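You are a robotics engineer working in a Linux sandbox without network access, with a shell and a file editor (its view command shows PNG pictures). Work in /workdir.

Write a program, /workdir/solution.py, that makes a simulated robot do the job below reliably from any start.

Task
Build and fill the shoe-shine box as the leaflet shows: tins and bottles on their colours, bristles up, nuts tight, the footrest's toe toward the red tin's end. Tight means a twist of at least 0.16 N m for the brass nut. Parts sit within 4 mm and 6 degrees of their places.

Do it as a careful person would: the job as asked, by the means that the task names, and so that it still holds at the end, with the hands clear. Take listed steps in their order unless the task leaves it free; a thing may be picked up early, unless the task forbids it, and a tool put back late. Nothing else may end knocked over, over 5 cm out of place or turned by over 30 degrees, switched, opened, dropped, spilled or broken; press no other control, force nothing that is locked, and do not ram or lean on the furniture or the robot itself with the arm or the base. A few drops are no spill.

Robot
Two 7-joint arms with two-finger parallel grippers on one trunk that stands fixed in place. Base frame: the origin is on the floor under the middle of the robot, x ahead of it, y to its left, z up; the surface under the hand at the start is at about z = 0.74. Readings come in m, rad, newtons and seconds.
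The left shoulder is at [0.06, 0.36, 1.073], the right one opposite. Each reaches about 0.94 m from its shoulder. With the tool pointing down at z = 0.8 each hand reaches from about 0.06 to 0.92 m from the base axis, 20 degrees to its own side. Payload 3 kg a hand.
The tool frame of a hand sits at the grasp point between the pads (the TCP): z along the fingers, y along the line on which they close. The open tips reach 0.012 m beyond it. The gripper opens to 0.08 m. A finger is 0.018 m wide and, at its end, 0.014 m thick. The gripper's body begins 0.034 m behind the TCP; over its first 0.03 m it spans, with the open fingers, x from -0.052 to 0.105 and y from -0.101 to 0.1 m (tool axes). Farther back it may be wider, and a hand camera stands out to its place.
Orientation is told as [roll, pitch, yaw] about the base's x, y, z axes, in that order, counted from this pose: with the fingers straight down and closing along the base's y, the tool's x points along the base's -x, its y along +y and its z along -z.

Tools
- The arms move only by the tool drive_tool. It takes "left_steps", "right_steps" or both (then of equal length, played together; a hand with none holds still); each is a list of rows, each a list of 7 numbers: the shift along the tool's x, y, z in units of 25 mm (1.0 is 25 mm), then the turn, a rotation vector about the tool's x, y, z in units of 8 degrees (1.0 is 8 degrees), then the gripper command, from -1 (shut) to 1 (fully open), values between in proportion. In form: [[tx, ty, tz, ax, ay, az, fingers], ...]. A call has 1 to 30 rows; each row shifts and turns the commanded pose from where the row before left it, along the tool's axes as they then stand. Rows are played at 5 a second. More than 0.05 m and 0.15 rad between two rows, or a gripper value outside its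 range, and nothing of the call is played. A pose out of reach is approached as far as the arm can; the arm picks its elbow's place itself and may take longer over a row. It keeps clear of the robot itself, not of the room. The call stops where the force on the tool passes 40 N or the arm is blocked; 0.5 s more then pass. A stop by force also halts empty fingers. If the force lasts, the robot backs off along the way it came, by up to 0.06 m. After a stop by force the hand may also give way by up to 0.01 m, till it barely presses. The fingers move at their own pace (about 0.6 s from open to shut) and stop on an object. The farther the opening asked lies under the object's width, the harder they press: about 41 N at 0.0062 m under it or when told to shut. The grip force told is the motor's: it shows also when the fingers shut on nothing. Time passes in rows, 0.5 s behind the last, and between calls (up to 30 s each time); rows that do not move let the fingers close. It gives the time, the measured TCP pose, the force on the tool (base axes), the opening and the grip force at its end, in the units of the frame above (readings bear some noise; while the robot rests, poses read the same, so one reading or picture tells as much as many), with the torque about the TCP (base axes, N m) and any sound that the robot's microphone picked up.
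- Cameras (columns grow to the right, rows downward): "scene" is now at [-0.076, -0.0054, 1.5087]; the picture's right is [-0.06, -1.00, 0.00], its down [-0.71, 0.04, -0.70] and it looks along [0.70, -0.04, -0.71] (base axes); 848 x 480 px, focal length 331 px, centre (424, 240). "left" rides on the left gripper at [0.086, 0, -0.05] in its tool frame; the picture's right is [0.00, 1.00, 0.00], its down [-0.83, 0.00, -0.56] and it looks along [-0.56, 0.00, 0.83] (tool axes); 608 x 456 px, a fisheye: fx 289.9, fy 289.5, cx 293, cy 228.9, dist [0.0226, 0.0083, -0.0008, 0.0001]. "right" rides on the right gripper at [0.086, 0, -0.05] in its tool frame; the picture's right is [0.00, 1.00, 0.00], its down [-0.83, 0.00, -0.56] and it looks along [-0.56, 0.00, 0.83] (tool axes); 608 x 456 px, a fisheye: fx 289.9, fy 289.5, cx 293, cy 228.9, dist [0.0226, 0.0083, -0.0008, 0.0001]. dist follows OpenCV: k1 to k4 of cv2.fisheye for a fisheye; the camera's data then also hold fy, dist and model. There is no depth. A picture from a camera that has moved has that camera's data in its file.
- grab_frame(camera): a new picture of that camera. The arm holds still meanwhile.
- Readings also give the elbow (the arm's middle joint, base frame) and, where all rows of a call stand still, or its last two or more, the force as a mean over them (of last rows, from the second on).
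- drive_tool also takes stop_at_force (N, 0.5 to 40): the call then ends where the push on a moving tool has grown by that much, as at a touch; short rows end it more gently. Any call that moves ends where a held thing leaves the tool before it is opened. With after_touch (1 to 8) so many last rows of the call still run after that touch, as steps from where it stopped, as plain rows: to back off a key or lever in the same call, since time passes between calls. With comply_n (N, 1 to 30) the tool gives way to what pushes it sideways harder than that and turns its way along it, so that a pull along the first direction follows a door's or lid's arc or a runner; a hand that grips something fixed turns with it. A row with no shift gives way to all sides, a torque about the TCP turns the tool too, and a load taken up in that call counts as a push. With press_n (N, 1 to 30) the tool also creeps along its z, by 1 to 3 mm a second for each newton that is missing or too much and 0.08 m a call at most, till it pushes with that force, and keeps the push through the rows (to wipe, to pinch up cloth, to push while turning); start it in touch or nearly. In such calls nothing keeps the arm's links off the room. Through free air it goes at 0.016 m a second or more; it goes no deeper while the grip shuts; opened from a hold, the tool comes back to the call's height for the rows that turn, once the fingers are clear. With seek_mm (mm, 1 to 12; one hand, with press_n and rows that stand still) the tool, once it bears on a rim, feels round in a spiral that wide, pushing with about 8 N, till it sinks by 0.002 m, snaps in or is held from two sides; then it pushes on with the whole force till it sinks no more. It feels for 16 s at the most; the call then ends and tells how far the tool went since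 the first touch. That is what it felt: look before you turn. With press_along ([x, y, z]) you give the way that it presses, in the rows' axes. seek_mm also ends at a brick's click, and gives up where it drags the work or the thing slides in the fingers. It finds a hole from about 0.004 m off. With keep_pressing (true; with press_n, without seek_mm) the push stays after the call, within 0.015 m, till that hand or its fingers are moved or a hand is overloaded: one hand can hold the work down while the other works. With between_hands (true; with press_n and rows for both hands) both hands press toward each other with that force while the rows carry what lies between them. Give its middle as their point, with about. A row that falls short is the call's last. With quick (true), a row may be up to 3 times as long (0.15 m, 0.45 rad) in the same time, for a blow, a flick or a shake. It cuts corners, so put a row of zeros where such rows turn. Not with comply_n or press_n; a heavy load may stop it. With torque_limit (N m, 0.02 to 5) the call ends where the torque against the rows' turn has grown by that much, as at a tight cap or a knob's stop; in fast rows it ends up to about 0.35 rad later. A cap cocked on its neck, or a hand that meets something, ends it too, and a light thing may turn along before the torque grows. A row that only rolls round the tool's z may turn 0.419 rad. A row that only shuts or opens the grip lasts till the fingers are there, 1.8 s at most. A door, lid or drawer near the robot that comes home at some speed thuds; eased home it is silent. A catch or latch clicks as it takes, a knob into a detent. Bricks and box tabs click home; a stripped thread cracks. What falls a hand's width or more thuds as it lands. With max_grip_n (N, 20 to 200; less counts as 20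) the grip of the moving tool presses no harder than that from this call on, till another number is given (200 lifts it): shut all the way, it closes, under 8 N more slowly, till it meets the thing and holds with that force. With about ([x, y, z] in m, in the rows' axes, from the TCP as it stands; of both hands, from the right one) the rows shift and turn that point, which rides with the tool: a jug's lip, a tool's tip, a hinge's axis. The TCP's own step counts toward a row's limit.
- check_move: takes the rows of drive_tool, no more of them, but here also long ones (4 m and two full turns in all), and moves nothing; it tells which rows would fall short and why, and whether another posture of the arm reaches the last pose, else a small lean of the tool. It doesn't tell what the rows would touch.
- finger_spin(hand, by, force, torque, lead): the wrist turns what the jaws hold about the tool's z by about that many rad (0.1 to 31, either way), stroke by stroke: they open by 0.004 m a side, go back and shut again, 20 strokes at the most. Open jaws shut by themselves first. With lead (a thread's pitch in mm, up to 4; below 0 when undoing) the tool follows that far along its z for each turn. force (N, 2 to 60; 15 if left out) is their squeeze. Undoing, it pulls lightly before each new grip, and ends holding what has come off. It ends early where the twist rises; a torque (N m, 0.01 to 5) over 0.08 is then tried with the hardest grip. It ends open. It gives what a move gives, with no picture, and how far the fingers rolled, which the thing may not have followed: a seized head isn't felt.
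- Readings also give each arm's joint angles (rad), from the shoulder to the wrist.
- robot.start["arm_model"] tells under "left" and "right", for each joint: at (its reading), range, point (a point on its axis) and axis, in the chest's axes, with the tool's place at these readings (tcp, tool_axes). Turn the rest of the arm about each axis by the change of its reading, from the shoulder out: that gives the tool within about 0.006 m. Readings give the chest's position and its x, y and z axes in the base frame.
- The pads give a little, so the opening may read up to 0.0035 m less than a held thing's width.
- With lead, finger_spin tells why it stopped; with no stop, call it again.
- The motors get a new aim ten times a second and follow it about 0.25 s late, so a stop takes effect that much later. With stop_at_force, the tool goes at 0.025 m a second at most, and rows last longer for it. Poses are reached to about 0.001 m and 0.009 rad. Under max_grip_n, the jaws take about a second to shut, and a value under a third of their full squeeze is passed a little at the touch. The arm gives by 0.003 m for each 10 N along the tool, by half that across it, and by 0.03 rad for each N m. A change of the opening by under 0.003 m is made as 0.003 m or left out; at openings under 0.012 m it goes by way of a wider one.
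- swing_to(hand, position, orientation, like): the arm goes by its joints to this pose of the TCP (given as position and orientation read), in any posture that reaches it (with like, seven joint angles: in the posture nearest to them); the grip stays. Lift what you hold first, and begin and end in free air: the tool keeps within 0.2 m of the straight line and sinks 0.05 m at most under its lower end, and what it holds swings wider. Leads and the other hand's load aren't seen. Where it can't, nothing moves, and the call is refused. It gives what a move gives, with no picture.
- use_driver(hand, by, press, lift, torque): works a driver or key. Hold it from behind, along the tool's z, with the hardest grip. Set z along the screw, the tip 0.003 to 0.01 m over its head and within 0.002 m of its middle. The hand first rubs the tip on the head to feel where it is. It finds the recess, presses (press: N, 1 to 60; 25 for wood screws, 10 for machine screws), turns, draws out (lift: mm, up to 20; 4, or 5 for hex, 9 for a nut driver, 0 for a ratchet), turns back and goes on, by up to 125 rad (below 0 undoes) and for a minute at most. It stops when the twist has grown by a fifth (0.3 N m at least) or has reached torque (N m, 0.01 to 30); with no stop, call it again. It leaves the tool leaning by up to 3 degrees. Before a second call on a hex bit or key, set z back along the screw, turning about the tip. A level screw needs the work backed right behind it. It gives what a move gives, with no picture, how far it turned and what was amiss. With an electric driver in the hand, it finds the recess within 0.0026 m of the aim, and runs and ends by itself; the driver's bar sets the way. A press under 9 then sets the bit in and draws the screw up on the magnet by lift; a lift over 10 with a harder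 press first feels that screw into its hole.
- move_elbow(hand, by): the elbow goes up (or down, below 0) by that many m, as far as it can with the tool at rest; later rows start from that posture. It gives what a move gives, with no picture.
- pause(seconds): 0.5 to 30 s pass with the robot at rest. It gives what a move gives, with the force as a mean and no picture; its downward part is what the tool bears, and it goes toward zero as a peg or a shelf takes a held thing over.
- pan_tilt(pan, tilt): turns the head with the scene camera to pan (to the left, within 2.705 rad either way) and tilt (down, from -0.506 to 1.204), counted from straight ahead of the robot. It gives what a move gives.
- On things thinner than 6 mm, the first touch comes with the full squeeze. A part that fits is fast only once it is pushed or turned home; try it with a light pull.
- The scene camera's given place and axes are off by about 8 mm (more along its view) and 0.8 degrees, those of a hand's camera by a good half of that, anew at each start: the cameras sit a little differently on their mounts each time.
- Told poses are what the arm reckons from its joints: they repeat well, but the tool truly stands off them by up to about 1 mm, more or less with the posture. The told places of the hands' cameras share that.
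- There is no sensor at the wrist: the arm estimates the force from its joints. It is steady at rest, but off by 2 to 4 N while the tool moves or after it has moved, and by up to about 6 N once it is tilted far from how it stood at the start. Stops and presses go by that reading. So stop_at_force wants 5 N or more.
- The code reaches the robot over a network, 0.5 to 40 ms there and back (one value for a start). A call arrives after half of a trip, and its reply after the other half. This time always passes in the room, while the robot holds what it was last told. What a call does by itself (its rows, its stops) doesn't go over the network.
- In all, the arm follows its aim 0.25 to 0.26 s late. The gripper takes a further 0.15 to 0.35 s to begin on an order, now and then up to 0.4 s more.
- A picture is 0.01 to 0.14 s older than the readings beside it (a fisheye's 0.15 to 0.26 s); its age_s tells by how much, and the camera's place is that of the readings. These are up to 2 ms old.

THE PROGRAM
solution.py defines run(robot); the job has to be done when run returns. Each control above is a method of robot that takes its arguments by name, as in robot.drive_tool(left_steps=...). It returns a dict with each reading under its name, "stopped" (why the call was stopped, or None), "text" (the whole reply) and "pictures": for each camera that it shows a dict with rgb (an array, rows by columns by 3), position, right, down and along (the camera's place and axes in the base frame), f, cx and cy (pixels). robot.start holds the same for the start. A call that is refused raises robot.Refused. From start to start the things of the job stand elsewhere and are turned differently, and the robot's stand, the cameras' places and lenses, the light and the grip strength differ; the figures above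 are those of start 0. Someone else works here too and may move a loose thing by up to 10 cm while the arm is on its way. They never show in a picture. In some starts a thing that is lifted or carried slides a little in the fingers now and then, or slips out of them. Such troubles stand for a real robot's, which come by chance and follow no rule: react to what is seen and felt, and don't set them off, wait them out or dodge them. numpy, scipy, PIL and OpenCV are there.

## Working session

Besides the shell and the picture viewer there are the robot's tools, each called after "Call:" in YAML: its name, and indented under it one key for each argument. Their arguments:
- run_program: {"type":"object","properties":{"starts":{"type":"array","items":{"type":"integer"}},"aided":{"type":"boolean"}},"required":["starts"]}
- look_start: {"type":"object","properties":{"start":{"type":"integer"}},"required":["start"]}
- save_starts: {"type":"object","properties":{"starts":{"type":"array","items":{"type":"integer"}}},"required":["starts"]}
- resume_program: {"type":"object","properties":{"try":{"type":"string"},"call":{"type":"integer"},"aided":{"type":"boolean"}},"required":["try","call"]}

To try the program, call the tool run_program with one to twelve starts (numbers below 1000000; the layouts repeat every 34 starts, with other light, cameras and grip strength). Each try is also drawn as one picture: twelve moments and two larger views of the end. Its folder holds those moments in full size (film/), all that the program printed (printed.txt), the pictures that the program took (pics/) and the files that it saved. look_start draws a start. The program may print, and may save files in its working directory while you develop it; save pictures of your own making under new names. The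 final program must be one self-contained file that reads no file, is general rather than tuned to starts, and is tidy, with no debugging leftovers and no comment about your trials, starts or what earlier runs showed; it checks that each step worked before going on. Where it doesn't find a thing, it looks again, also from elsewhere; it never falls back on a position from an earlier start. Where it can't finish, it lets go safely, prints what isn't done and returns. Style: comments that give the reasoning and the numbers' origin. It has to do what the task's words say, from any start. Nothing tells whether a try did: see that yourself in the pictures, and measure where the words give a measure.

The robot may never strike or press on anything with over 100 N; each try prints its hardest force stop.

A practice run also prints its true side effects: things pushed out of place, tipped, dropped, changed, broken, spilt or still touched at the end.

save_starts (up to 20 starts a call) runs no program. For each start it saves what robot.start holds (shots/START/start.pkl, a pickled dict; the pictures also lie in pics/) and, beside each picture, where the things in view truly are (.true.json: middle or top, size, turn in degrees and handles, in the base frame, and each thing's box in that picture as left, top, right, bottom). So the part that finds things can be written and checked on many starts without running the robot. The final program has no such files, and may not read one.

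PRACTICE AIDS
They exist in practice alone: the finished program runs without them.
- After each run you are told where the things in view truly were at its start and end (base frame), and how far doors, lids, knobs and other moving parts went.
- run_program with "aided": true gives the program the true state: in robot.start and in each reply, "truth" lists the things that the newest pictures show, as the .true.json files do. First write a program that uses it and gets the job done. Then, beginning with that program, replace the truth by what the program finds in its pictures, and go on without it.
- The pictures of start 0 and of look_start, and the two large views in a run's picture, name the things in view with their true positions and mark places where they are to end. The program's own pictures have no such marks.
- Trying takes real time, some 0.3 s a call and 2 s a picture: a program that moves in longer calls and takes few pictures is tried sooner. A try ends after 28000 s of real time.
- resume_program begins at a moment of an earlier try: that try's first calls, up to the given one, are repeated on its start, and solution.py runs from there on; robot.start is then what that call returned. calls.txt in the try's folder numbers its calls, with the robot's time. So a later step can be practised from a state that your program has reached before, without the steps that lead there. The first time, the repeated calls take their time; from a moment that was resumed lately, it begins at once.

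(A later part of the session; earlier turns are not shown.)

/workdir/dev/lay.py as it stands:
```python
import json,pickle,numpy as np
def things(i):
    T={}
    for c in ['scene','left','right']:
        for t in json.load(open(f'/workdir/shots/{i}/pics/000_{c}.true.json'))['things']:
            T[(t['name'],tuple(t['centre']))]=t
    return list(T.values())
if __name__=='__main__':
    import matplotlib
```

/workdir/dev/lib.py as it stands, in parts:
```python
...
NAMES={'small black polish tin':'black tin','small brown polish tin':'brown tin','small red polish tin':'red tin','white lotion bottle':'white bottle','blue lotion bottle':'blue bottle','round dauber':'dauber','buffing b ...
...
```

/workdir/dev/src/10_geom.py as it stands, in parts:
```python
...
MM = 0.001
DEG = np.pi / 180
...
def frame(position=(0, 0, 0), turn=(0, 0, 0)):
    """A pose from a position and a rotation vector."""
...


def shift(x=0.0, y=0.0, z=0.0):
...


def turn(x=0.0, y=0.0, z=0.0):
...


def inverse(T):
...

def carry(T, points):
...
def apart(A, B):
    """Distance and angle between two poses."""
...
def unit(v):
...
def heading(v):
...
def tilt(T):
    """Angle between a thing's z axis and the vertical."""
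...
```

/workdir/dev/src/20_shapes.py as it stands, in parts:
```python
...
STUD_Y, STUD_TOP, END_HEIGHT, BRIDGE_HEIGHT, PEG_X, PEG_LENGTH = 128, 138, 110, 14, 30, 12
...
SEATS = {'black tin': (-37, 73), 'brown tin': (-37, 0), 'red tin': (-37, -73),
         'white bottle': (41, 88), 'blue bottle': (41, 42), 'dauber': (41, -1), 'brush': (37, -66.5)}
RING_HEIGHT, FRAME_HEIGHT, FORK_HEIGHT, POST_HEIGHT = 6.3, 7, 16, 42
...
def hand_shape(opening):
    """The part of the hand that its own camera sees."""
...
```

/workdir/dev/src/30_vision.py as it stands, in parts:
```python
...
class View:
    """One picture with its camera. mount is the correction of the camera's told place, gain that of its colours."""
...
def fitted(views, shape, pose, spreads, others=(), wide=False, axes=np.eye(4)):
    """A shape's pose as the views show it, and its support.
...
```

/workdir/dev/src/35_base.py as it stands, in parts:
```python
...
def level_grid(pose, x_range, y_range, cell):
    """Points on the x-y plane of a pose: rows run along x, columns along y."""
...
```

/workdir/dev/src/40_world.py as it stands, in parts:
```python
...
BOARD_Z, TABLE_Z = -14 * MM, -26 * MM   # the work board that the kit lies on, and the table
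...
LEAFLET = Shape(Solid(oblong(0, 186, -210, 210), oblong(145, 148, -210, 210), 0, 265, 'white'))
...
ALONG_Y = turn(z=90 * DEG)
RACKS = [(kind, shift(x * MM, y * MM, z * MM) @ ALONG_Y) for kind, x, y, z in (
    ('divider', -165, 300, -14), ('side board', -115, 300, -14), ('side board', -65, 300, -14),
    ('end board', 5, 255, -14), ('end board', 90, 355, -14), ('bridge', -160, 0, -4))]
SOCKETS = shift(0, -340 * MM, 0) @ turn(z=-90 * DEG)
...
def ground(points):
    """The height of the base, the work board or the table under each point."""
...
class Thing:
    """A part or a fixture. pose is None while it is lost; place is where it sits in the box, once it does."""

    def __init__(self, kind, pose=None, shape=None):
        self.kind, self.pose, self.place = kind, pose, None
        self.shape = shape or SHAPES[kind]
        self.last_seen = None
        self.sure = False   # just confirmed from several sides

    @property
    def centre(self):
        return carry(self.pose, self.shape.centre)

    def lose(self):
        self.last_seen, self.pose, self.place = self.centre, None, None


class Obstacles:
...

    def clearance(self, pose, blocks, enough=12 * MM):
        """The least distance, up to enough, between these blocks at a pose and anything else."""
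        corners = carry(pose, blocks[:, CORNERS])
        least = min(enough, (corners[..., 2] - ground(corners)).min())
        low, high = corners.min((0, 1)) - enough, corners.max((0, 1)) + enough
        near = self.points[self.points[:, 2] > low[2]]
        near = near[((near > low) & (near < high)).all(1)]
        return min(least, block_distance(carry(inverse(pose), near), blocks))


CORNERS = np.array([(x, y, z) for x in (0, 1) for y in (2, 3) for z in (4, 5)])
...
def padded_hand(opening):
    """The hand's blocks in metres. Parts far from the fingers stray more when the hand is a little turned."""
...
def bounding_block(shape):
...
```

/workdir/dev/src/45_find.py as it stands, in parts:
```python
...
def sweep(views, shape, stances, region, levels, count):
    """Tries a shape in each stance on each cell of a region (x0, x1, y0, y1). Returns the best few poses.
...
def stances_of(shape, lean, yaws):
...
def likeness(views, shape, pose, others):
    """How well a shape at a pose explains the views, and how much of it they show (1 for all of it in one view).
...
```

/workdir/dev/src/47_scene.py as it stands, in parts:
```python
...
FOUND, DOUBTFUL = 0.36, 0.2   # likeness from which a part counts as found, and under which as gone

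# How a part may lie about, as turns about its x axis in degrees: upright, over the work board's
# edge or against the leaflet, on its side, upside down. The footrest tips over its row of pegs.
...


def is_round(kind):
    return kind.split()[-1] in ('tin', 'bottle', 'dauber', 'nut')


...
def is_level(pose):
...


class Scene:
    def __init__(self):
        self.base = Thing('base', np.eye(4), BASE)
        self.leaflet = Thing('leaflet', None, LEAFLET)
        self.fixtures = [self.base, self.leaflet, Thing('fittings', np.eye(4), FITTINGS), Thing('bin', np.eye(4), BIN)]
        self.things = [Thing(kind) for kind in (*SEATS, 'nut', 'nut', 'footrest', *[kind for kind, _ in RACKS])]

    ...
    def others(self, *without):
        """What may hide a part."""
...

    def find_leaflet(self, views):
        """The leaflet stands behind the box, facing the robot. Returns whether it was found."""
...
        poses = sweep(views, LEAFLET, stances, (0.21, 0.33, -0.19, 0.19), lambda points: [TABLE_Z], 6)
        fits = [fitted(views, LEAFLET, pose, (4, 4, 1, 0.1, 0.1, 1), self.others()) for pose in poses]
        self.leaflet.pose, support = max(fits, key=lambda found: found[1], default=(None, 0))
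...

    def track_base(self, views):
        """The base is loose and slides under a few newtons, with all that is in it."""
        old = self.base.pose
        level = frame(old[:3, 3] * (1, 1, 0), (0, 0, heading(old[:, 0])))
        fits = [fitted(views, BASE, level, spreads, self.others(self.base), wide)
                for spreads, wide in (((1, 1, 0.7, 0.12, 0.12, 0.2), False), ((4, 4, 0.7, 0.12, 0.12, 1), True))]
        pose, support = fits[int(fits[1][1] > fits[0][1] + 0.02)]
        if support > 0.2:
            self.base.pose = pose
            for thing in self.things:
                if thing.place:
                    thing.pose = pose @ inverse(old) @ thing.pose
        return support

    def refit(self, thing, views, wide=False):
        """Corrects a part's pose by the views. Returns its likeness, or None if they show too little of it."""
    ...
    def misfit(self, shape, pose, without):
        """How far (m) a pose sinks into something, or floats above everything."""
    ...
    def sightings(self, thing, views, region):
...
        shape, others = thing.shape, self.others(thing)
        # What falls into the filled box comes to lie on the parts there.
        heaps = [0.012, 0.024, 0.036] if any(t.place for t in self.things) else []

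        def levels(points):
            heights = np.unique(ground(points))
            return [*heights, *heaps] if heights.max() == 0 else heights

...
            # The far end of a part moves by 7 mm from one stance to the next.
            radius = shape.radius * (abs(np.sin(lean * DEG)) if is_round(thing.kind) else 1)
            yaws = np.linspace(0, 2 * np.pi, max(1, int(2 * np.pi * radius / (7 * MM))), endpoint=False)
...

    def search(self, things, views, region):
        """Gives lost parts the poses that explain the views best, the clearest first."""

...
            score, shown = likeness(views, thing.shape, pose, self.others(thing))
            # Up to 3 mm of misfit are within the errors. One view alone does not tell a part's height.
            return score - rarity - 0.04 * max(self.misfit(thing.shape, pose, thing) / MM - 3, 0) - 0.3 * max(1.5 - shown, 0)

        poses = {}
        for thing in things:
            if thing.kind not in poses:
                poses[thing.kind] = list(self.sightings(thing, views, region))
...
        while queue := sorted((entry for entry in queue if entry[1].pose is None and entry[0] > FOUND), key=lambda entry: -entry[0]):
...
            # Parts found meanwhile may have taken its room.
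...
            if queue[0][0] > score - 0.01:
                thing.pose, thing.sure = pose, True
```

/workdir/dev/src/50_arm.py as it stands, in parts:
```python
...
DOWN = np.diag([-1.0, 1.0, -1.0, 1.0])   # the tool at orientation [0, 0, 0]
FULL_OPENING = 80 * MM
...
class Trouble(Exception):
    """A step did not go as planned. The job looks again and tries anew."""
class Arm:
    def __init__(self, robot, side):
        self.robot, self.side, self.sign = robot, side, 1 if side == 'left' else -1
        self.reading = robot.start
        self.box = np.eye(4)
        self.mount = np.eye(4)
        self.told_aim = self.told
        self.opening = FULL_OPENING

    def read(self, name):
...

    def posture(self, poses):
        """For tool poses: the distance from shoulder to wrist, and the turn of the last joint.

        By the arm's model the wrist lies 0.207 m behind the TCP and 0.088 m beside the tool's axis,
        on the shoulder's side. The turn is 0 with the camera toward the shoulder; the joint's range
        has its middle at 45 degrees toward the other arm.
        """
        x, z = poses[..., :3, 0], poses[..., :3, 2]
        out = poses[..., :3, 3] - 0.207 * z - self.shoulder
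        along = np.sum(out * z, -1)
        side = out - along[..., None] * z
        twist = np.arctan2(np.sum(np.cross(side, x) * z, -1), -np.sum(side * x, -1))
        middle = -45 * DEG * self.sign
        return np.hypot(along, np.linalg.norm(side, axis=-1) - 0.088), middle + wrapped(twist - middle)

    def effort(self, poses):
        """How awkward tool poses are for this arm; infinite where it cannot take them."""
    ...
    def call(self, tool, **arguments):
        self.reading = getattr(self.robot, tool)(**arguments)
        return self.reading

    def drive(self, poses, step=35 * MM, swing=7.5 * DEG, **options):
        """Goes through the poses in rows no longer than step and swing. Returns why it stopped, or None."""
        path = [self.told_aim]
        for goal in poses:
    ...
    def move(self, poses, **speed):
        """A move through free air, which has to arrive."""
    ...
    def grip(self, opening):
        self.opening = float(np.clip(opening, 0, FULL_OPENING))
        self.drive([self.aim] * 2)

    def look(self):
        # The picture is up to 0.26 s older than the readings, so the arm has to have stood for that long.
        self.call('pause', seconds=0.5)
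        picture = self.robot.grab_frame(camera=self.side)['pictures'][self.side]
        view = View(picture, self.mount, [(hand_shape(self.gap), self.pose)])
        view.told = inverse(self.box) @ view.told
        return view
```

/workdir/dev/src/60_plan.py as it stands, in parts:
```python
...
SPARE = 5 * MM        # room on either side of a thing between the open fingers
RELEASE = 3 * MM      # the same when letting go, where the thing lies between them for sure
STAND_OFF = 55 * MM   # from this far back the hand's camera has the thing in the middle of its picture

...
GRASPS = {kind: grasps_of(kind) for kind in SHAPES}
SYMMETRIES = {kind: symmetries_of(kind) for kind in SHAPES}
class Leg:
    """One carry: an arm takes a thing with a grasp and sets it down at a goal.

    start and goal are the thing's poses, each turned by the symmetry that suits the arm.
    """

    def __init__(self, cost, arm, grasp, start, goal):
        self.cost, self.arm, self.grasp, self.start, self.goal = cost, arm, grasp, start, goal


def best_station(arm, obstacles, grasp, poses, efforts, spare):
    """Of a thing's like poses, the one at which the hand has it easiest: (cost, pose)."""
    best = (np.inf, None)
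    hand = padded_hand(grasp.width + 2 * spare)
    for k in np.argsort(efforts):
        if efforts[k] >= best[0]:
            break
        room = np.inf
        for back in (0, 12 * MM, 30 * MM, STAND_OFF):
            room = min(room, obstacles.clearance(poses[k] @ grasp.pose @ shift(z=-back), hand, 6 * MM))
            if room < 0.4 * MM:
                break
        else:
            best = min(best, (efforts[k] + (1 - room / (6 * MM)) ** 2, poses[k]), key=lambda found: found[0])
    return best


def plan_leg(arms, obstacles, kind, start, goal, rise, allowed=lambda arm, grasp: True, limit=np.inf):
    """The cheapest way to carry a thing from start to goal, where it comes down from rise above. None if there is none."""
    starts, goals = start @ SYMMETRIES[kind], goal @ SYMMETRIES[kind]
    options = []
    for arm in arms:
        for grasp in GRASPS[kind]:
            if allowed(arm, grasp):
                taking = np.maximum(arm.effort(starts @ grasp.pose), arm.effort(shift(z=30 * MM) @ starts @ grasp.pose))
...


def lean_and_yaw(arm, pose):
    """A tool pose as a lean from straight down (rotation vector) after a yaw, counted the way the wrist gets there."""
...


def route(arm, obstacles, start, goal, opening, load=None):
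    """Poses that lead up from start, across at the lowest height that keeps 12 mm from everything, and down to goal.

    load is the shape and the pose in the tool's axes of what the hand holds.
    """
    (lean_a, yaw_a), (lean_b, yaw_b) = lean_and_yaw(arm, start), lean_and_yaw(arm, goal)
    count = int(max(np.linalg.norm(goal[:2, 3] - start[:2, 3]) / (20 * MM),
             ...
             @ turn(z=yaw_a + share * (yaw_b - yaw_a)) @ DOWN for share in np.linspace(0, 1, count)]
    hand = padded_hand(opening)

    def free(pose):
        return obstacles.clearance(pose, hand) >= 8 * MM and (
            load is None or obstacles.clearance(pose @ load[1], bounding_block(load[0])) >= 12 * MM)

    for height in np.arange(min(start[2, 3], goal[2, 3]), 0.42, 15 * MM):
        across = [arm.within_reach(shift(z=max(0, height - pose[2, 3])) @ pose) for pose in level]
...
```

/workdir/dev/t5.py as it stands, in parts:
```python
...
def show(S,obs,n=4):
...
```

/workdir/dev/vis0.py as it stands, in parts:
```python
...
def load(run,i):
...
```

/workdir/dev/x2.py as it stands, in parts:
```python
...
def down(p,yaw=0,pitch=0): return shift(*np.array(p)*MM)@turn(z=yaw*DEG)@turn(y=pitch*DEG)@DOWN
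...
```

View /tmp/a0.png

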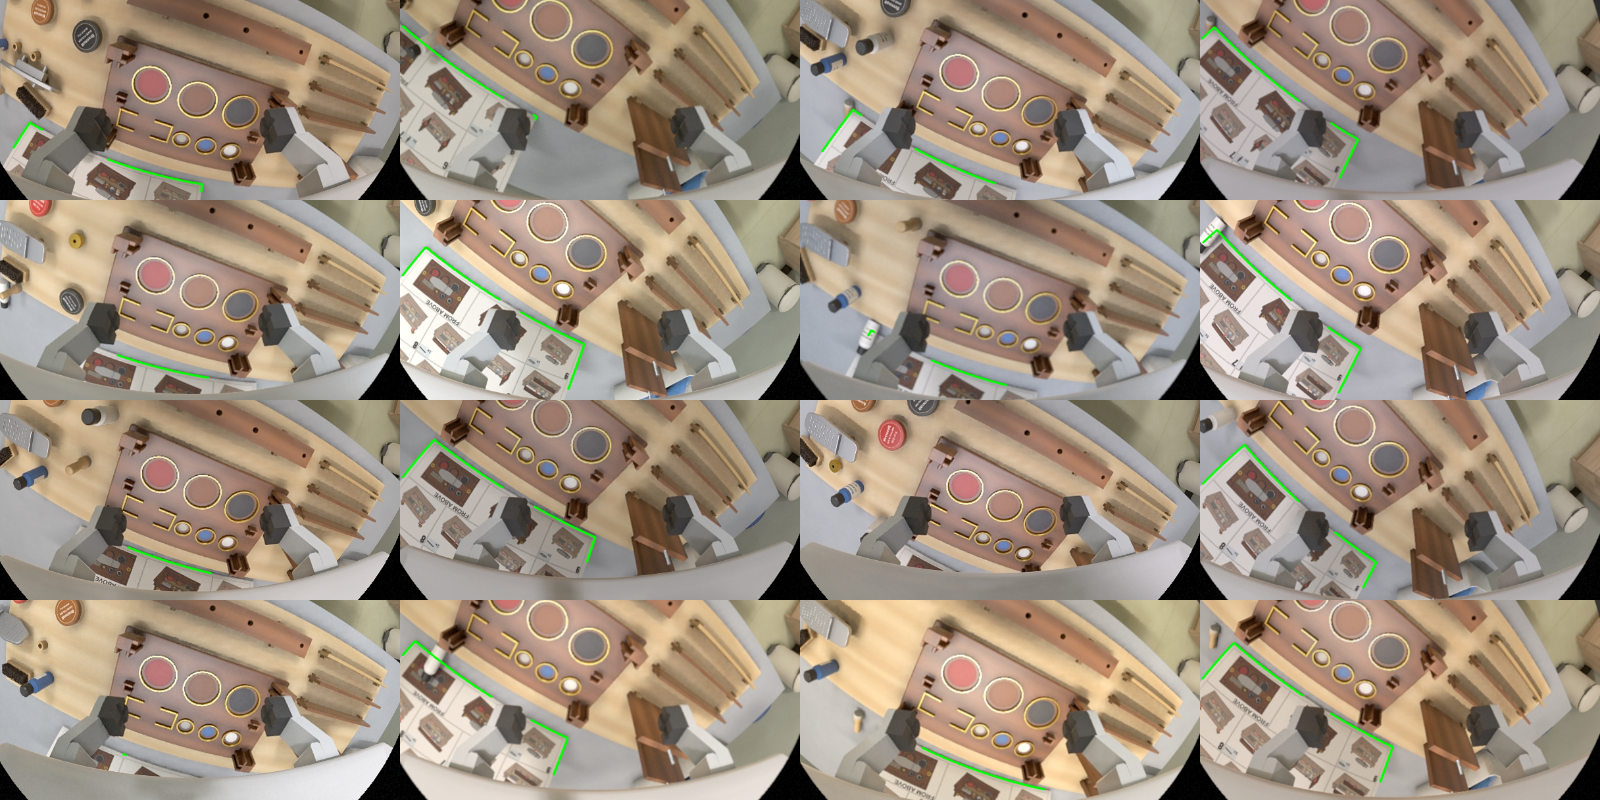

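```bash
cd /workdir/dev; python3 - <<'E'
s=open('src/47_scene.py').read()
a=s.index("# How a part may lie about"); b=s.index("def is_round")
s=s[:a]+'''# How a part may lie about, as turns about its x axis in degrees: upright, over the work board's
# edge or against the leaflet, on its side, upside down. The footrest tips over its row of pegs.
# The rarer a stance is, the more it has to beat the others by in likeness.
LEANS = {'tin': {0: 0, 24: 0.06, 90: 0.2, 180: 0.28}, 'nut': {0: 0, 24: 0.08, 90: 0.1, 180: 0.1},
         'bottle': {0: 0, 32: 0.05, 55: 0.05, 90: 0}, 'dauber': {0: 0, 40: 0.05, 70: 0.05, 94: 0},
         'brush': {0: 0, 22: 0.06, 90: 0.08, 180: 0.1}, 'footrest': {0: 0, 52: 0, -52: 0, 180: 0.08},
         'bridge': {0: 0, 90: 0.05, 180: 0}, 'divider': {0: 0, 45: 0.05, 90: 0}, 'board': {0: 0, 45: 0.05, 90: 0}}


'''+s[b:]
a=s.index("        poses = [pose for kind, pose in RACKS"); b=s.index("    def search(")
s=s[:a]+'''        for lean, rarity in LEANS[thing.kind.split()[-1]].items():
            # The far end of a part moves by 7 mm from one stance to the next.
            radius = shape.radius * (abs(np.sin(lean * DEG)) if is_round(thing.kind) else 1)
            yaws = np.linspace(0, 2 * np.pi, max(1, int(2 * np.pi * radius / (7 * MM))), endpoint=False)
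            poses = sweep(views, shape, stances_of(shape, turn(x=lean * DEG), yaws), region, levels, 4)
            for pose in poses + [pose for kind, pose in RACKS if kind == thing.kind and lean == 0]:
                spreads = (3, 3, 3, 7, 7, 4) if lean else (3, 3, 1.2, 0.3, 0.3, 4)
                yield fitted(views, shape, pose, spreads, others)[0], rarity

'''+s[b:]
s=s.replace('''        """Poses in a region that look like this part."""''','''        """Poses in a region that look like this part, each with the rarity of its stance."""''')
s=s.replace("def merit(thing, pose):","def merit(thing, pose, rarity):").replace("return score - 0.04 * max","return score - rarity - 0.04 * max")
s=s.replace("queue = [[merit(thing, pose), thing, pose] for thing in things for pose in poses[thing.kind]]","queue = [[merit(thing, *found), thing, *found] for thing in things for found in poses[thing.kind]]")
s=s.replace("score, thing, pose = queue[0]","score, thing, pose, rarity = queue[0]").replace("queue[0][0] = merit(thing, pose)","queue[0][0] = merit(thing, pose, rarity)")
s=s.replace("np.arange(-9, 10) * DEG","np.arange(-14, 15) * DEG").replace("(0.2, 0.34, -0.12, 0.12)","(0.21, 0.33, -0.19, 0.19)")
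s=s.replace("return support > 0.2\n\n    def track","return support > 0.35\n\n    def track")
s=s.replace("return tilt(pose) < 1 * DEG","return tilt(pose) < 2 * DEG")
open('src/47_scene.py','w').write(s)
E
export OMP_NUM_THREADS=1 OPENBLAS_NUM_THREADS=1; (timeout 560 python3 t19.py 0 > /tmp/o0.txt 2>&1 &  timeout 560 python3 t19.py 1 > /tmp/o1.txt 2>&1; wait); cat /tmp/o0.txt /tmp/o1.txt; cat t10.py
```

```text
007_start6 5 38s leaf [ 176. -135.] 3.0 0.49 
009_start0 4 34s leaf [181. -38.] -2.0 0.69 
009_start10 4 35s leaf [174.  21.] 4.5 0.72 
009_start18 4 34s leaf [189. -14.] -3.5 0.61 
009_start24 4 33s leaf [157. 156.] -0.5 0.41 
010_start2 4 32s leaf [187.  74.] -4.6 0.72 
010_start16 4 32s leaf [191.  96.] -1.6 0.48 
010_start30 4 34s leaf [160.  38.] 1.4 0.69 
007_start12 5 38s leaf [179.   1.] -0.2 0.62 
009_start7 4 35s leaf [180.  87.] 8.0 0.59 
009_start17 4 34s leaf [181. 150.] -1.1 0.46 
009_start23 4 33s leaf [179.  94.] 5.8 0.71 
009_start25 4 35s leaf [182.  41.] 0.9 0.69 
010_start9 4 33s leaf [184. -26.] -4.8 0.71 
010_start22 4 34s leaf [186.  90.] 4.0 0.72  brush: d2 t27/19 l0.56
010_start33 4 34s leaf [187.  32.] 2.2 0.67  white bottle: d5 t90/90 l0.82
import time; t=time.time()
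from lib import *
from lay import things
print('load',time.time()-t,{k:len(v) for k,v in GRASPS.items()})
class FR: start={'left_position':[0,0,0],'left_orientation':[0,0,0],'right_position':[0,0,0],'right_orientation':[0,0,0]}
def world(i):
    tr=things(i); c=[t for t in tr if t['name']=='bridge board'][0]['centre']; B=shift(c[0]+.16,c[1],.766)
    A=[Arm(FR,s) for s in ('left','right')]
    for a in A: a.box=B
    W=[Thing('base',np.eye(4),BASE),Thing('f',np.eye(4),FITTINGS),Thing('bin',np.eye(4),BIN),Thing('leaflet',shift(.165,0,-.026),LEAFLET)]
    for t in tr:
        k=NAMES[t['name']]
        if any(w.kind==k and np.linalg.norm(w.centre-carry(inverse(B),t['centre']))<.005 for w in W): continue
        W.append(Thing(k,inverse(B)@frame(t['centre'],(0,0,t['yaw']*DEG))@frame(-SHAPES[k].centre))); W[-1].odd=t['tilt']>0
    return A,W,B
STEPS=[(k,shift(*np.array(SEATS[k])*MM)@ALONG_Y,.02) for k in ('red tin','brown tin','black tin','brush','dauber','blue bottle','white bottle')]+[('divider',ALONG_Y,.025),('side board',shift(.076)@ALONG_Y,.05),('side board',shift(-.076)@ALONG_Y,.05),('end board',shift(0,-.128),.05),('end board',shift(0,.128),.05),('bridge',shift(z=.11)@ALONG_Y,.04),('nut',shift(0,-.128,.124),.025),('nut',shift(0,.128,.124),.025),('footrest',shift(z=.124)@inverse(ALONG_Y),.02)]
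if __name__=='__main__':
  for i in map(int,sys.argv[1:]):
    A,W,B=world(i); t=time.time(); out=[]
    for k,goal,rise in STEPS:
        best=None
        for th in [w for w in W if w.kind==k and not w.placed]:
            L=None if th.odd else plan_leg(A,Obstacles([w for w in W if w is not th]),k,th.pose,goal,rise,(lambda a,g:g.pose[2,2]<-.999) if k=='nut' else (lambda a,g:True))
            if best is None or (L and (best[1] is None or L.cost<best[1].cost)): best=(th,L)
        th,L=best; 
        if L:
            g=L.grasp.pose; out.append(f"{k[:7]}:{L.arm.side[0]} {L.cost:.1f}"+(f" x{g[0,3]*1000:.0f}" if abs(g[0,3])>.001 else '')+(f" l{np.arccos(-g[2,2])/DEG:.0f}" if g[2,2]>-.999 else ''))
            route(L.arm,Obstacles([w for w in W if w is not th]),shift(z=.03)@L.start@g,shift(z=rise)@L.goal@g,L.grasp.width,(th.shape,inverse(g)))
        else: out.append(f"{k[:7]}:"+('odd' if th.odd else 'NONE'))
        th.pose=goal; th.placed=True
    print(i,B[:2,3],'%.0fs'%(time.time()-t),' | '.join(out))
```

```bash
cd /workdir/dev; python3 - <<'E'
s=open('src/47_scene.py').read()
a=s.index("    def find_leaflet"); b=s.index("    def track_base")
s=s[:a]+'''    def find_leaflet(self, views):
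        """The leaflet stands behind the box, facing the robot. Returns whether it was found."""

        def best(poses):
            return max([fitted(views, LEAFLET, pose, (3, 6, 1, 0.1, 0.1, 1), self.others()) for pose in poses],
                       key=lambda found: found[1], default=(None, 0))

        stances = stances_of(LEAFLET, np.eye(4), np.arange(-14, 15) * DEG)
        pose, support = best(sweep(views, LEAFLET, stances, (0.21, 0.33, -0.09, 0.09), lambda points: [TABLE_Z], 8))
        if pose is not None:
            # Its long foot fixes all but the place along that line, which only its two sides show.
            pose, support = best([pose @ shift(y=y) for y in np.arange(-0.24, 0.24, 10 * MM)])
        self.leaflet.pose = pose
        return support > 0.4

'''+s[b:]
open('src/47_scene.py','w').write(s)
E
sed -e 's/^    sc.search.*/    print(run,"%.0fs"%t1,(L[:2,3]*1000).round(),"%.1f %.2f"%(heading(L[:,0])\/DEG,sup)); S=pickle.load(open(f"\/tmp\/s_{run}.pkl","rb")); pickle.dump((S[0],L),open(f"s_{run}.pkl","wb")); continue/' t19.py > t20.py
export OMP_NUM_THREADS=1 OPENBLAS_NUM_THREADS=1; (timeout 560 python3 t20.py 0 > /tmp/o0.txt 2>&1 &  timeout 560 python3 t20.py 1 > /tmp/o1.txt 2>&1; wait); cat /tmp/o0.txt /tmp/o1.txt
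```

```text
007_start6 9s [ 173. -128.] 2.6 0.64
009_start0 9s [181. -38.] -2.0 0.69
009_start10 9s [174.  21.] 4.6 0.72
009_start18 9s [188. -14.] -3.5 0.61
009_start24 9s [156.  17.] 1.3 0.73
010_start2 9s [187.  74.] -4.7 0.72
010_start16 9s [187. -41.] -1.6 0.62
010_start30 9s [159.  38.] 1.4 0.69
007_start12 9s [179.   1.] -0.1 0.62
009_start7 9s [183.  57.] 8.1 0.72
009_start17 9s [179.  78.] -1.0 0.72
009_start23 8s [179.  94.] 5.8 0.71
009_start25 9s [182.  41.] 0.9 0.69
010_start9 9s [184. -26.] -4.8 0.71
010_start22 9s [186.  90.] 4.0 0.72
010_start33 9s [186.  32.] 2.2 0.67
```

```bash
cd /workdir/dev; python3 - <<'E'
s=open('src/40_world.py').read()
s=s.replace('''    def clearance(self, pose, blocks, enough=12 * MM):
        """The least distance, up to enough, between these blocks at a pose and anything else."""
        corners = carry(pose, blocks[:, CORNERS])
        least = min(enough, (corners[..., 2] - ground(corners)).min())
''','''    def clearance(self, pose, blocks, enough=12 * MM, standing=False):
        """The least distance, up to enough, between these blocks at a pose and anything else (but the ground, if they stand on it)."""
        corners = carry(pose, blocks[:, CORNERS])
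        least = enough if standing else min(enough, (corners[..., 2] - ground(corners)).min())
''')
open('src/40_world.py','w').write(s)
s=open('src/47_scene.py').read()
s=s.replace("thing.pose, thing.sure = pose, True","thing.pose = pose")
s=s.replace("self.things = [Thing(kind) for kind in (*SEATS, 'nut', 'nut', 'footrest', *[kind for kind, _ in RACKS])]","self.things = [Thing(kind) for kind in (*SEATS, 'nut', 'nut', 'footrest')] + [Thing(*rack) for rack in RACKS]")
s+='''
    def update(self, views, region):
        """Checks all that the views show against what is known, and searches the region for what is missing."""
        self.track_base(views)
        unclear = []
        for thing in self.things:
            score = None if thing.pose is None else self.refit(thing, views, wide=not thing.place)
            if score is not None and score < (DOUBTFUL if thing.place else 0.5):
                unclear += [(thing, thing.pose)] * bool(score > DOUBTFUL)
                thing.lose()
        self.search(self.lost, views, region)
        for thing, pose in unclear:
            if thing.pose is None and self.misfit(thing.shape, pose, thing) < 5 * MM:
                thing.pose = pose
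'''
open('src/47_scene.py','w').write(s)

s=open('src/50_arm.py').read()
s=s.replace('''        self.mount = np.eye(4)
        self.told_aim = self.told
        self.opening = FULL_OPENING
''','''        self.mount, self.gain = np.eye(4), 1.0
        self.told_aim = self.told
        self.opening = FULL_OPENING
        self.load = self.hold = None   # the thing in the fingers, and its pose in the tool's axes
''')
s=s.replace('''    def posture(self, poses):''','''    @property
    def park(self):
        """High on the arm's own side, out of the other arm's way and of the head camera's view."""
        return inverse(self.box) @ shift(0.42, 0.42 * self.sign, 1.08) @ DOWN

    def posture(self, poses):''')
s=s.replace('''        self.reading = getattr(self.robot, tool)(**arguments)
        return self.reading
''','''        try:
            self.reading = getattr(self.robot, tool)(**arguments)
        except self.robot.Refused as refusal:
            raise Trouble(f'{tool} was refused: {refusal}') from refusal
        return self.reading
''')
s=s.replace("View(picture, self.mount, [(hand_shape(self.gap), self.pose)])","View(picture, self.mount, [(hand_shape(self.gap), self.pose)], self.gain)")
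s=s.replace('''        self.drive([self.aim] * 2)
''','''        self.drive([self.aim] * 2)

    def back_off(self):
        """Draws the open fingers off a thing, slowly as long as they are beside it."""
        self.move([self.aim @ shift(z=-25 * MM)], step=8 * MM)
        self.move([self.aim @ shift(z=-35 * MM)])
''')
open('src/50_arm.py','w').write(s)

s=open('src/60_plan.py').read()
s=s.replace('''        for back in (0, 12 * MM, 30 * MM, STAND_OFF):
            room = min(room, obstacles.clearance(poses[k] @ grasp.pose @ shift(z=-back), hand, 6 * MM))
''','''        # The empty hand comes and goes along its fingers, the loaded one straight up and down.
        for back, up in ((0, 0), (12 * MM, 0), (30 * MM, 0), (STAND_OFF, 0), (0, 20 * MM)):
            room = min(room, obstacles.clearance(shift(z=up) @ poses[k] @ grasp.pose @ shift(z=-back), hand, 6 * MM))
''')
s=s.replace('''    start and goal are the thing's poses, each turned by the symmetry that suits the arm.
    """

    def __init__(self, cost, arm, grasp, start, goal):
        self.cost, self.arm, self.grasp, self.start, self.goal = cost, arm, grasp, start, goal
''','''    start and goal are the thing's poses, each turned by the symmetry that suits the arm. place is
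    the place in the box that the goal stands for, or None if the thing is only set down for a new grip.
    """

    def __init__(self, cost, arm, grasp, start, goal):
        self.cost, self.arm, self.grasp, self.start, self.goal = cost, arm, grasp, start, goal
        self.place = None
''')
s=s.replace('''def plan_leg(arms, obstacles, kind, start, goal, rise, allowed=lambda arm, grasp: True, limit=np.inf):
    """The cheapest way to carry a thing from start to goal, where it comes down from rise above. None if there is none."""
''','''def plan_leg(arms, obstacles, kind, start, goal, rise, square=False, limit=np.inf):
    """The cheapest way under limit to carry a thing from start to goal, where it comes down from rise above.

    square asks for a grasp along the thing's own axis. Returns None if there is no way.
    """
''')
s=s.replace("if allowed(arm, grasp):","if not square or grasp.pose[2, 2] < -0.999:")
a=s.index("def lean_and_yaw")
s=s[:a]+'''def resting_poses(obstacles, thing, goal, lying):
    """Up to ten free places where a thing can wait for a new grip, upright or lying as it does now."""
    if thing.kind == 'footrest':
        poses = [SOCKETS, SOCKETS @ turn(z=np.pi)]
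    else:
        poses = [pose for kind, pose in RACKS if kind == thing.kind]
    if poses:
        above_holder = bounding_block(thing.shape) + [0, 0, 0, 0, 20 * MM, 0]
        return [pose for pose in poses if not lying and obstacles.clearance(pose, above_holder, standing=True) > 2 * MM]
    lean = turn(x=(94 if thing.kind == 'dauber' else 90) * DEG * lying)
    yaws = np.arange(0, 360, 60) if lying else [0] if is_round(thing.kind) else np.arange(0, 180, 45)
    stances = stances_of(thing.shape, lean, np.multiply(yaws, DEG))
    cells = level_grid(shift(z=BOARD_Z), (-0.175, 0.11), (-0.4, 0.41), 20 * MM).reshape(-1, 3)
    # Places on the way are best, and those near the robot, where the hands have the most choice.
    detour = np.linalg.norm(cells - thing.centre, axis=1) + np.linalg.norm(cells - goal[:3, 3], axis=1) + cells[:, 0]
    chosen = []
    for cell in cells[np.argsort(detour)]:
        free = [frame(cell) @ stance for stance in stances if ground(cell) == BOARD_Z and len(poses) < 10 + 8 * lying
                and all(np.linalg.norm(cell - other) > 50 * MM for other in chosen)
                and obstacles.clearance(frame(cell) @ stance, bounding_block(thing.shape), 16 * MM, standing=True) > 15 * MM]
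        poses, chosen = poses + free, chosen + [cell] * bool(free)
    return poses


def plan_carry(arms, obstacles, thing, place, goal):
    """The first leg of the cheapest way to bring a thing to its place, or None.

    If no one grasp suits both ends, the thing is stood up on the way, and a lying one that is hard
    to reach is first laid nearer. Each further leg counts as much as a quite awkward grasp.
    """
    kind, extra = thing.kind, 4
    onward = [(0, goal, place.mouth + HOVER, kind == 'nut')]
    best = plan_leg(arms, obstacles, kind, thing.pose, *onward[0][1:])
    total = np.inf
    if best:
        best.place, total = place, best.cost
    for lying in (False, True)[:1 + (kind == 'dauber' or 'bottle' in kind)]:
        if total < extra + 3 or (lying and best):
            break
        reached = []
        for pose in resting_poses(obstacles, thing, goal, lying):
            rest = total - extra
            for cost, *target in sorted(onward, key=lambda way: way[0])[:3]:
                leg = plan_leg(arms, obstacles, kind, pose, *target, limit=rest - cost)
                rest = cost + leg.cost if leg else rest
            if rest < total - extra:
                reached.append((rest + extra, pose, RACK_MOUTH + HOVER, False))
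                leg = plan_leg(arms, obstacles, kind, thing.pose, pose, RACK_MOUTH + HOVER, limit=total - extra - rest)
                if leg:
                    best, total = leg, leg.cost + extra + rest
        onward += reached
    return best


def viewpoint(arms, scene, target, distance, taken):
    """An arm and a tool pose for looking at a point, from another side than the views already taken."""
    # The fingers fill the lower part of the picture, so the point is put 14 degrees above its middle.
    camera, gaze = np.array([86, 0, -50]) * MM, unit(np.array([-0.35, 0, 0.94]))
    poses = np.array([turn(z=side * DEG) @ turn(y=lean * DEG) @ turn(z=yaw * DEG) @ DOWN for lean in (0, 15, 30, 45)
                      for side in range(0, 360 if lean else 1, 45) for yaw in range(0, 360, 30)])
    poses[:, :3, 3] = target - poses[:, :3, :3] @ (camera + distance * gaze)
    eyes = target - distance * poses[:, :3, :3] @ gaze
    costs = 4 * (1 - (eyes[:, 2] - target[2]) / distance) + sum(
        4 * np.exp(-np.sum((eyes - view.pose[:3, 3]) ** 2, 1) / (0.5 * distance) ** 2) for view in taken)
    options = [(cost, arm, k) for rank, arm in enumerate(arms) for k, cost in enumerate(costs + arm.effort(poses) + rank)]
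    obstacles, hand = scene.obstacles(), padded_hand(FULL_OPENING)
    for cost, arm, k in sorted(options, key=lambda option: option[0]):
        if np.isfinite(cost) and obstacles.clearance(poses[k], hand, 20 * MM) >= 20 * MM:
            return arm, poses[k]
    return None, None


'''+s[a:]
s=s.replace('''STAND_OFF = 55 * MM ''','''HOVER = 12 * MM       # a held thing waits this far above its holder while the camera checks both
RACK_MOUTH = 16 * MM  # the depth of the racks' slots
STAND_OFF = 55 * MM ''')
s=s.replace('''def route(arm, obstacles, start, goal, opening, load=None):
    """Poses that lead up from start, across at the lowest height that keeps 12 mm from everything, and down to goal.

    load is the shape and the pose in the tool's axes of what the hand holds.
    """
''','''def route(arm, obstacles, goal):
    """Poses that lead the tool up, across at the lowest height that keeps clear of everything, and down to goal."""
    start = arm.aim
''')
s=s.replace("hand = padded_hand(opening)\n\n    def free","hand = padded_hand(max(arm.opening, arm.gap))\n\n    def free")
s=s.replace("load is None or obstacles.clearance(pose @ load[1], bounding_block(load[0])) >= 12 * MM)","not arm.load or obstacles.clearance(pose @ arm.hold, bounding_block(arm.load.shape)) >= 11 * MM)")
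s=s.replace('''    for height in np.arange(min(start[2, 3], goal[2, 3]), 0.42, 15 * MM):''','''    # The empty hand keeps over the height of a bottle, in case one has been moved into its way.
    for height in np.arange(max(min(start[2, 3], goal[2, 3]), 0 if arm.load else 0.09), 0.42, 15 * MM):''')
open('src/60_plan.py','w').write(s)
E
cat > src/65_places.py <<'E'
# ---------------------------------------------------------------------------
# The leaflet's steps
# ---------------------------------------------------------------------------


class Place:
    """Where a part belongs. mouth is the height over its seat at which the part first meets its holder."""

    def __init__(self, kind, x, y, z, yaw, mouth):
        self.kind, self.mouth = kind, mouth * MM
        self.seat = shift(x * MM, y * MM, z * MM) @ turn(z=yaw * DEG)
        self.tries = 0

    def filler(self, scene):
        return next((thing for thing in scene.things if thing.place is self), None)

    def goal(self, scene):
        """The part's pose there. Boards have about 1 mm of play, so what goes on them follows them as they stand."""
        nominal = scene.base.pose @ self.seat
        placed = [t for t in scene.things if t.place]
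        studs = [carry(t.pose, (0, 0, STUD_TOP * MM)) for t in placed if t.kind == 'end board']
        bridges = [t.pose for t in placed if t.kind == 'bridge']
        if self.kind == 'bridge' and len(studs) == 2:
            middle, along = np.mean(studs, 0), studs[0] - studs[1]
        elif self.kind == 'nut' and len(studs) == 2:
            middle, along = min(studs, key=lambda stud: np.linalg.norm(stud - nominal[:3, 3])), nominal[:3, 0]
        elif self.kind == 'footrest' and bridges:
            middle, along = bridges[0][:3, 3], bridges[0][:3, 0]
        else:
            return nominal
        return frame((*middle[:2], nominal[2, 3]), (0, 0, heading(along * np.sign(along @ nominal[:3, 0]))))

    def holds(self, scene, thing):
        """Whether a part sits here. The holders keep a seated part within 3 mm; the job allows 4 mm and 6 degrees."""
        off = inverse(self.goal(scene)) @ thing.pose
        skew = tilt(off) if is_round(self.kind) else min(apart(off @ like, np.eye(4))[1] for like in SYMMETRIES[self.kind])
        return np.linalg.norm(off[:3, 3]) < 3.8 * MM and skew < 5 * DEG


def leaflet_steps():
    """The places, step by step. Within a step the order is free; the far side comes first, while it is easy to reach."""

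    def seats(*kinds):
        return [Place(kind, *SEATS[kind], 0, 90, FRAME_HEIGHT) for kind in kinds]

    deck = END_HEIGHT + BRIDGE_HEIGHT
    return [seats('red tin', 'brown tin', 'black tin'),
            seats('brush', 'dauber', 'blue bottle', 'white bottle'),
            [Place('divider', 0, 0, 0, 90, FORK_HEIGHT)],
            [Place('side board', x, 0, 0, 90, POST_HEIGHT) for x in (76, -76)],
            [Place('end board', 0, y, 0, 0, POST_HEIGHT) for y in (-STUD_Y, STUD_Y)],
            [Place('bridge', 0, 0, END_HEIGHT, 90, STUD_TOP - END_HEIGHT)],
            [Place('nut', 0, y, deck, 0, STUD_TOP - deck) for y in (-STUD_Y, STUD_Y)],
            # The toe points to the red tin's end.
            [Place('footrest', 0, 0, deck, 90 * np.sign(SEATS['red tin'][1]), PEG_LENGTH)]]


def choose_leg(arms, scene, places):
    """The next carry toward filling one of these places: (place, thing, leg)."""
    for place in places:
        goal = place.goal(scene)
        parts = [t for t in scene.things if t.kind == place.kind and not t.place and t.pose is not None]
        plans = [(t, plan_carry(arms, scene.obstacles(t), t, place, goal)) for t in parts]
        plans = [(t, leg) for t, leg in plans if leg]
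        if plans:
            return place, *min(plans, key=lambda plan: plan[1].cost + 4 * (plan[1].place is None))
    # Hemmed in or in the way: a loose neighbour that bars the hand is put aside first.
    loose = [t for t in scene.things if not t.place and t.pose is not None]
    for place, thing, other in itertools.product(places, loose, loose):
        goal = place.goal(scene)
        near = min(np.linalg.norm(other.centre - point) for point in (thing.centre, goal[:3, 3])) < other.shape.radius + 0.13
        if thing.kind == place.kind and other is not thing and near and plan_carry(
                arms, scene.obstacles(thing, other), thing, place, goal):
            obstacles = scene.obstacles(other)
            for pose in resting_poses(obstacles, other, other.pose, False)[::-1]:
                if leg := plan_leg(arms, obstacles, other.kind, other.pose, pose, RACK_MOUTH + HOVER):
                    return place, other, leg
    return places[0], None, None
E
cat > t21.py <<'E'
from lib import *
from lay import things
class FR: start={'left_position':[0,0,0],'left_orientation':[0,0,0],'right_position':[0,0,0],'right_orientation':[0,0,0],'left_finger_gap':.03,'right_finger_gap':.03}
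def world(i):
    tr=things(i); c=[t for t in tr if t['name']=='bridge board'][0]['centre']; B=shift(c[0]+.16,c[1],.767)
    A=[Arm(FR,s) for s in ('right','left')]
    for a in A: a.box=B
    sc=Scene(); sc.leaflet.pose=shift(.165,0.03,-.026)
    f=glob.glob(f'/workdir/dev/s_*start{i}.pkl')
    if f:
        P,sc.leaflet.pose=pickle.load(open(f[0],'rb'))
        for t,(k,T) in zip(sc.things,P): t.pose=T
        return A,sc,B
    for t in tr:
        k=NAMES[t['name']]; c=carry(inverse(B),t['centre'])+(0,0,.001)
        if any(w.kind==k and w.pose is not None and np.linalg.norm(w.centre-c)<.006 for w in sc.things): continue
        w=[w for w in sc.things if w.kind==k and w.pose is None][0]
        R=turn(z=t['yaw']*DEG)
        if t['tilt']>80: R=turn(y=t['tilt']*DEG)
        w.pose=frame(c)@R@frame(-w.shape.centre)
        if t['tilt']>80: sc.leaflet.pose=shift(.18,0.08,-.026)
    return A,sc,B
if __name__=='__main__':
  for i in map(int,sys.argv[1:]):
    A,sc,B=world(i); t=time.time(); out=[]; worst=0
    for step in leaflet_steps():
        while P:=[p for p in step if not p.filler(sc)]:
            t1=time.time(); place,th,L=choose_leg(A,sc,P); worst=max(worst,time.time()-t1)
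            if not L or len(out)>30: out.append(f'{place.kind}: NONE!!!'); th=[w for w in sc.things if w.kind==place.kind and not w.place][0]; th.pose=place.goal(sc); th.place=place; continue
            g=L.grasp.pose
            if L.cost>3.5 or not L.place or tilt(th.pose)>.2: out.append(f"{th.kind}:{L.arm.side[0]} {L.cost:.1f} t{tilt(th.pose)/DEG:.0f} g{(g[:3,3]*1000).round().astype(int).tolist()} l{np.arccos(-g[2,2])/DEG:.0f}"+('' if L.place else f' via{(L.goal[:2,3]*1000).round()} t{tilt(L.goal)/DEG:.0f}'))
            a=L.arm; a.told_aim=a.box@shift(z=.03)@L.start@g; a.load,a.hold,a.opening=th,inverse(g),0
            route(a,sc.obstacles(th),shift(z=(place.mouth if L.place else RACK_MOUTH)+HOVER)@L.goal@g)
            th.pose=L.goal; th.place=L.place
    print(i,B[:2,3],'%.0fs max %.0f'%(time.time()-t,worst),' | '.join(out),flush=True)
E
export OMP_NUM_THREADS=1 OPENBLAS_NUM_THREADS=1; (timeout 570 python3 t21.py 0 2 6 7 9 10 12 16 17 1 3 4 5 8 11 13 14 > /tmp/o0.txt 2>&1 &  timeout 570 python3 t21.py 18 22 23 24 25 30 33 15 19 20 21 26 27 28 29 31 32 > /tmp/o1.txt 2>&1; wait); cat /tmp/o0.txt /tmp/o1.txt
```

```text
18 [ 0.755 -0.09 ] 72s max 66 white bottle: NONE!!! | end board:r 4.9 t0 g[-45, 0, 106] l30 | nut:r 0.6 t0 g[0, 0, 17] l0 via[-175.   20.] t0
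22 [0.755 0.01 ] 133s max 126 brush:r 3.7 t27 g[0, 0, 21] l10 | white bottle: NONE!!! | side board:r 6.2 t0 g[-90, 0, 38] l30 | nut:r 0.8 t0 g[0, 0, 17] l0 via[-175. -200.] t0
23 [ 0.705 -0.04 ] 195s max 113 dauber: NONE!!!
24 [ 0.655 -0.09 ] 5s max 1 black tin:r 1.0 t24 g[0, 0, 21] l0
```

```bash
cd /workdir/dev; cat > t22.py <<'E'
from t21 import *
for i,kind in ((23,'dauber'),(0,'dauber'),(22,'white bottle'),(18,'white bottle'),(33,'white bottle'),(10,'white bottle')):
    A,sc,B=world(i); th=[t for t in sc.things if t.kind==kind][0]
    for t in sc.things:
        if 'tin' in t.kind or t.kind=='brush': t.pose=shift(*np.array(SEATS[t.kind])*MM)@ALONG_Y
    ob=sc.obstacles(th); a=A[0]; print(i,kind,B[:2,3],th.centre*1000,th.pose[:3,2],len(GRASPS[kind]),len(ob.points))
    t0=time.time(); res={}
    for g in GRASPS[kind]:
        st=th.pose@SYMMETRIES[kind]; e=a.effort(st@g.pose)
        if np.isfinite(e).any():
            c,_=best_station(a,ob,g,st,e,SPARE); lean=round(np.arctan2(-g.pose[0,2],-g.pose[2,2])/DEG)
            res.setdefault(round(g.pose[2,3]*1000),[]).append(f'{lean}:'+('x' if np.isinf(c) else '%.1f'%c))
    for k,v in res.items(): print('   ',k,' '.join(v))
    print('   %.1fs'%(time.time()-t0))
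    if i==23:
        for nm,P in (('goal',shift(.041,-.001)),('spot',shift(-.1,-.25,BOARD_Z))):
            res={}
            for g in GRASPS[kind]:
                st=P@SYMMETRIES[kind]; e=a.effort(st@g.pose)
                if np.isfinite(e).any():
                    c,_=best_station(a,ob,g,st,e,RELEASE); lean=round(np.arctan2(-g.pose[0,2],-g.pose[2,2])/DEG)
                    res.setdefault(round(g.pose[2,3]*1000),[]).append(f'{lean}:'+('x' if np.isinf(c) else '%.1f'%c))
            for k,v in res.items(): print('   ',nm,k,' '.join(v))
E
timeout 500 python3 t22.py
```

```text
23 dauber [ 0.705 -0.04 ] [ -18.499 -488.012  -17.49 ] [-0.033 -0.998 -0.056] 79 42262
    31 -140:x -130:x -120:x -110:x -100:x -90:x -80:x -70:x -60:x -50:x -40:x 40:x 50:x 60:x 70:x 80:x 90:x 100:x 110:x 120:x 130:x 140:x
    50 -120:x -110:x -100:x -90:x -80:x -70:x -60:x -50:x -40:x 40:x 50:x 60:x 70:x 80:x 90:x 100:x 110:x 120:x
    42 -120:x -110:x -100:x -90:x -80:x -70:x -60:x -50:x -40:x 40:x 50:x 60:x 70:x 80:x 90:x 100:x 110:x 120:x
   0.5s
    goal 50 -60:x -50:x -40:x -30:0.4 -20:0.2 -10:0.0 0:0.0 10:0.0 20:0.2 30:0.4 40:0.7 50:1.0 60:1.5
    goal 42 -60:x -50:x -40:x -30:0.6 -20:0.2 -10:0.0 0:0.0 10:0.1 20:0.4 30:0.5 40:0.7 50:1.1 60:2.1
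    goal 31 -60:x -50:x -40:x -30:x -20:0.2 -10:0.0 0:0.0 10:0.0 20:0.2 30:0.5 40:0.8 50:1.6 60:x
    spot 50 -60:x -50:x -40:0.6 -30:0.4 -20:0.2 -10:0.0 0:0.0 10:0.0 20:0.2 30:0.4 40:0.6 50:1.0 60:1.4
    spot 42 -60:x -50:x -40:0.8 -30:0.4 -20:0.2 -10:0.0 0:0.0 10:0.0 20:0.2 30:0.4 40:0.6 50:1.0 60:1.8
    spot 31 -60:x -50:x -40:x -30:0.4 -20:0.2 -10:0.0 0:0.0 10:0.0 20:0.2 30:0.4 40:0.6 50:1.1 60:2.2
0 dauber [ 0.655 -0.04 ] [ 183.029 -257.25   -17.978] [ 0.997  0.04  -0.067] 79 42339
    31 -140:x -130:x -120:x -110:x -100:x 100:x 110:x 120:x 130:x 140:x
    50 -120:x -110:x -100:x 100:x 110:x 120:x
    42 -120:x -110:x -100:x 100:x 110:x 120:x
   0.3s
22 white bottle [0.755 0.01 ] [  16.105 -491.818  -13.984] [-0.029 -0.999 -0.019] 76 42188
    14 -150:x -140:x -130:x -120:x -110:x -100:x -90:x -80:x -70:x 60:x 70:x 80:x 90:x 100:x 110:x 120:x 130:x 140:x 150:x
    69 -120:x -110:x -100:x -90:x -80:x -70:x -60:x -50:x -40:x -30:x 30:x 40:x 50:x 60:x 70:x 80:x 90:x 100:x 110:x
    47 -120:x -110:x -100:x -90:x -80:x -70:x -60:x -50:x -40:x 40:x 50:x 60:x 70:x 80:x 90:x 100:x 110:x 120:x
    33 -120:x -110:x -100:x -90:x -80:x -70:x -60:x 60:x 70:x 80:x 90:x 100:x 110:x 120:x
   0.5s
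18 white bottle [ 0.755 -0.09 ] [ 167.853 -214.983    9.041] [0.757 0.005 0.653] 76 42078
    69 -110:x -100:x -90:x 90:x 100:x 110:x
    47 -110:x -100:x -90:x -80:2.4 80:x 90:x 100:x 110:x
    33 -110:x -100:x -90:x -80:x 80:2.6 90:x 100:x 110:x
    14 -110:x -100:x -90:x -80:x -70:2.4 70:x 80:x 90:x 100:x 110:x
   0.2s
33 white bottle [ 0.755 -0.09 ] [ 179.211 -310.509  -12.356] [ 0.999  0.042 -0.006] 76 42093
    14 -150:x -140:x -130:x -120:x 120:x 130:x 140:x 150:x
   0.1s
10 white bottle [ 0.755 -0.09 ] [ 179.553 -427.127  -11.515] [ 1.     0.001 -0.011] 76 42209
    14 -150:x -140:x -130:x -120:x 120:x 130:x 140:x
   0.0s
```

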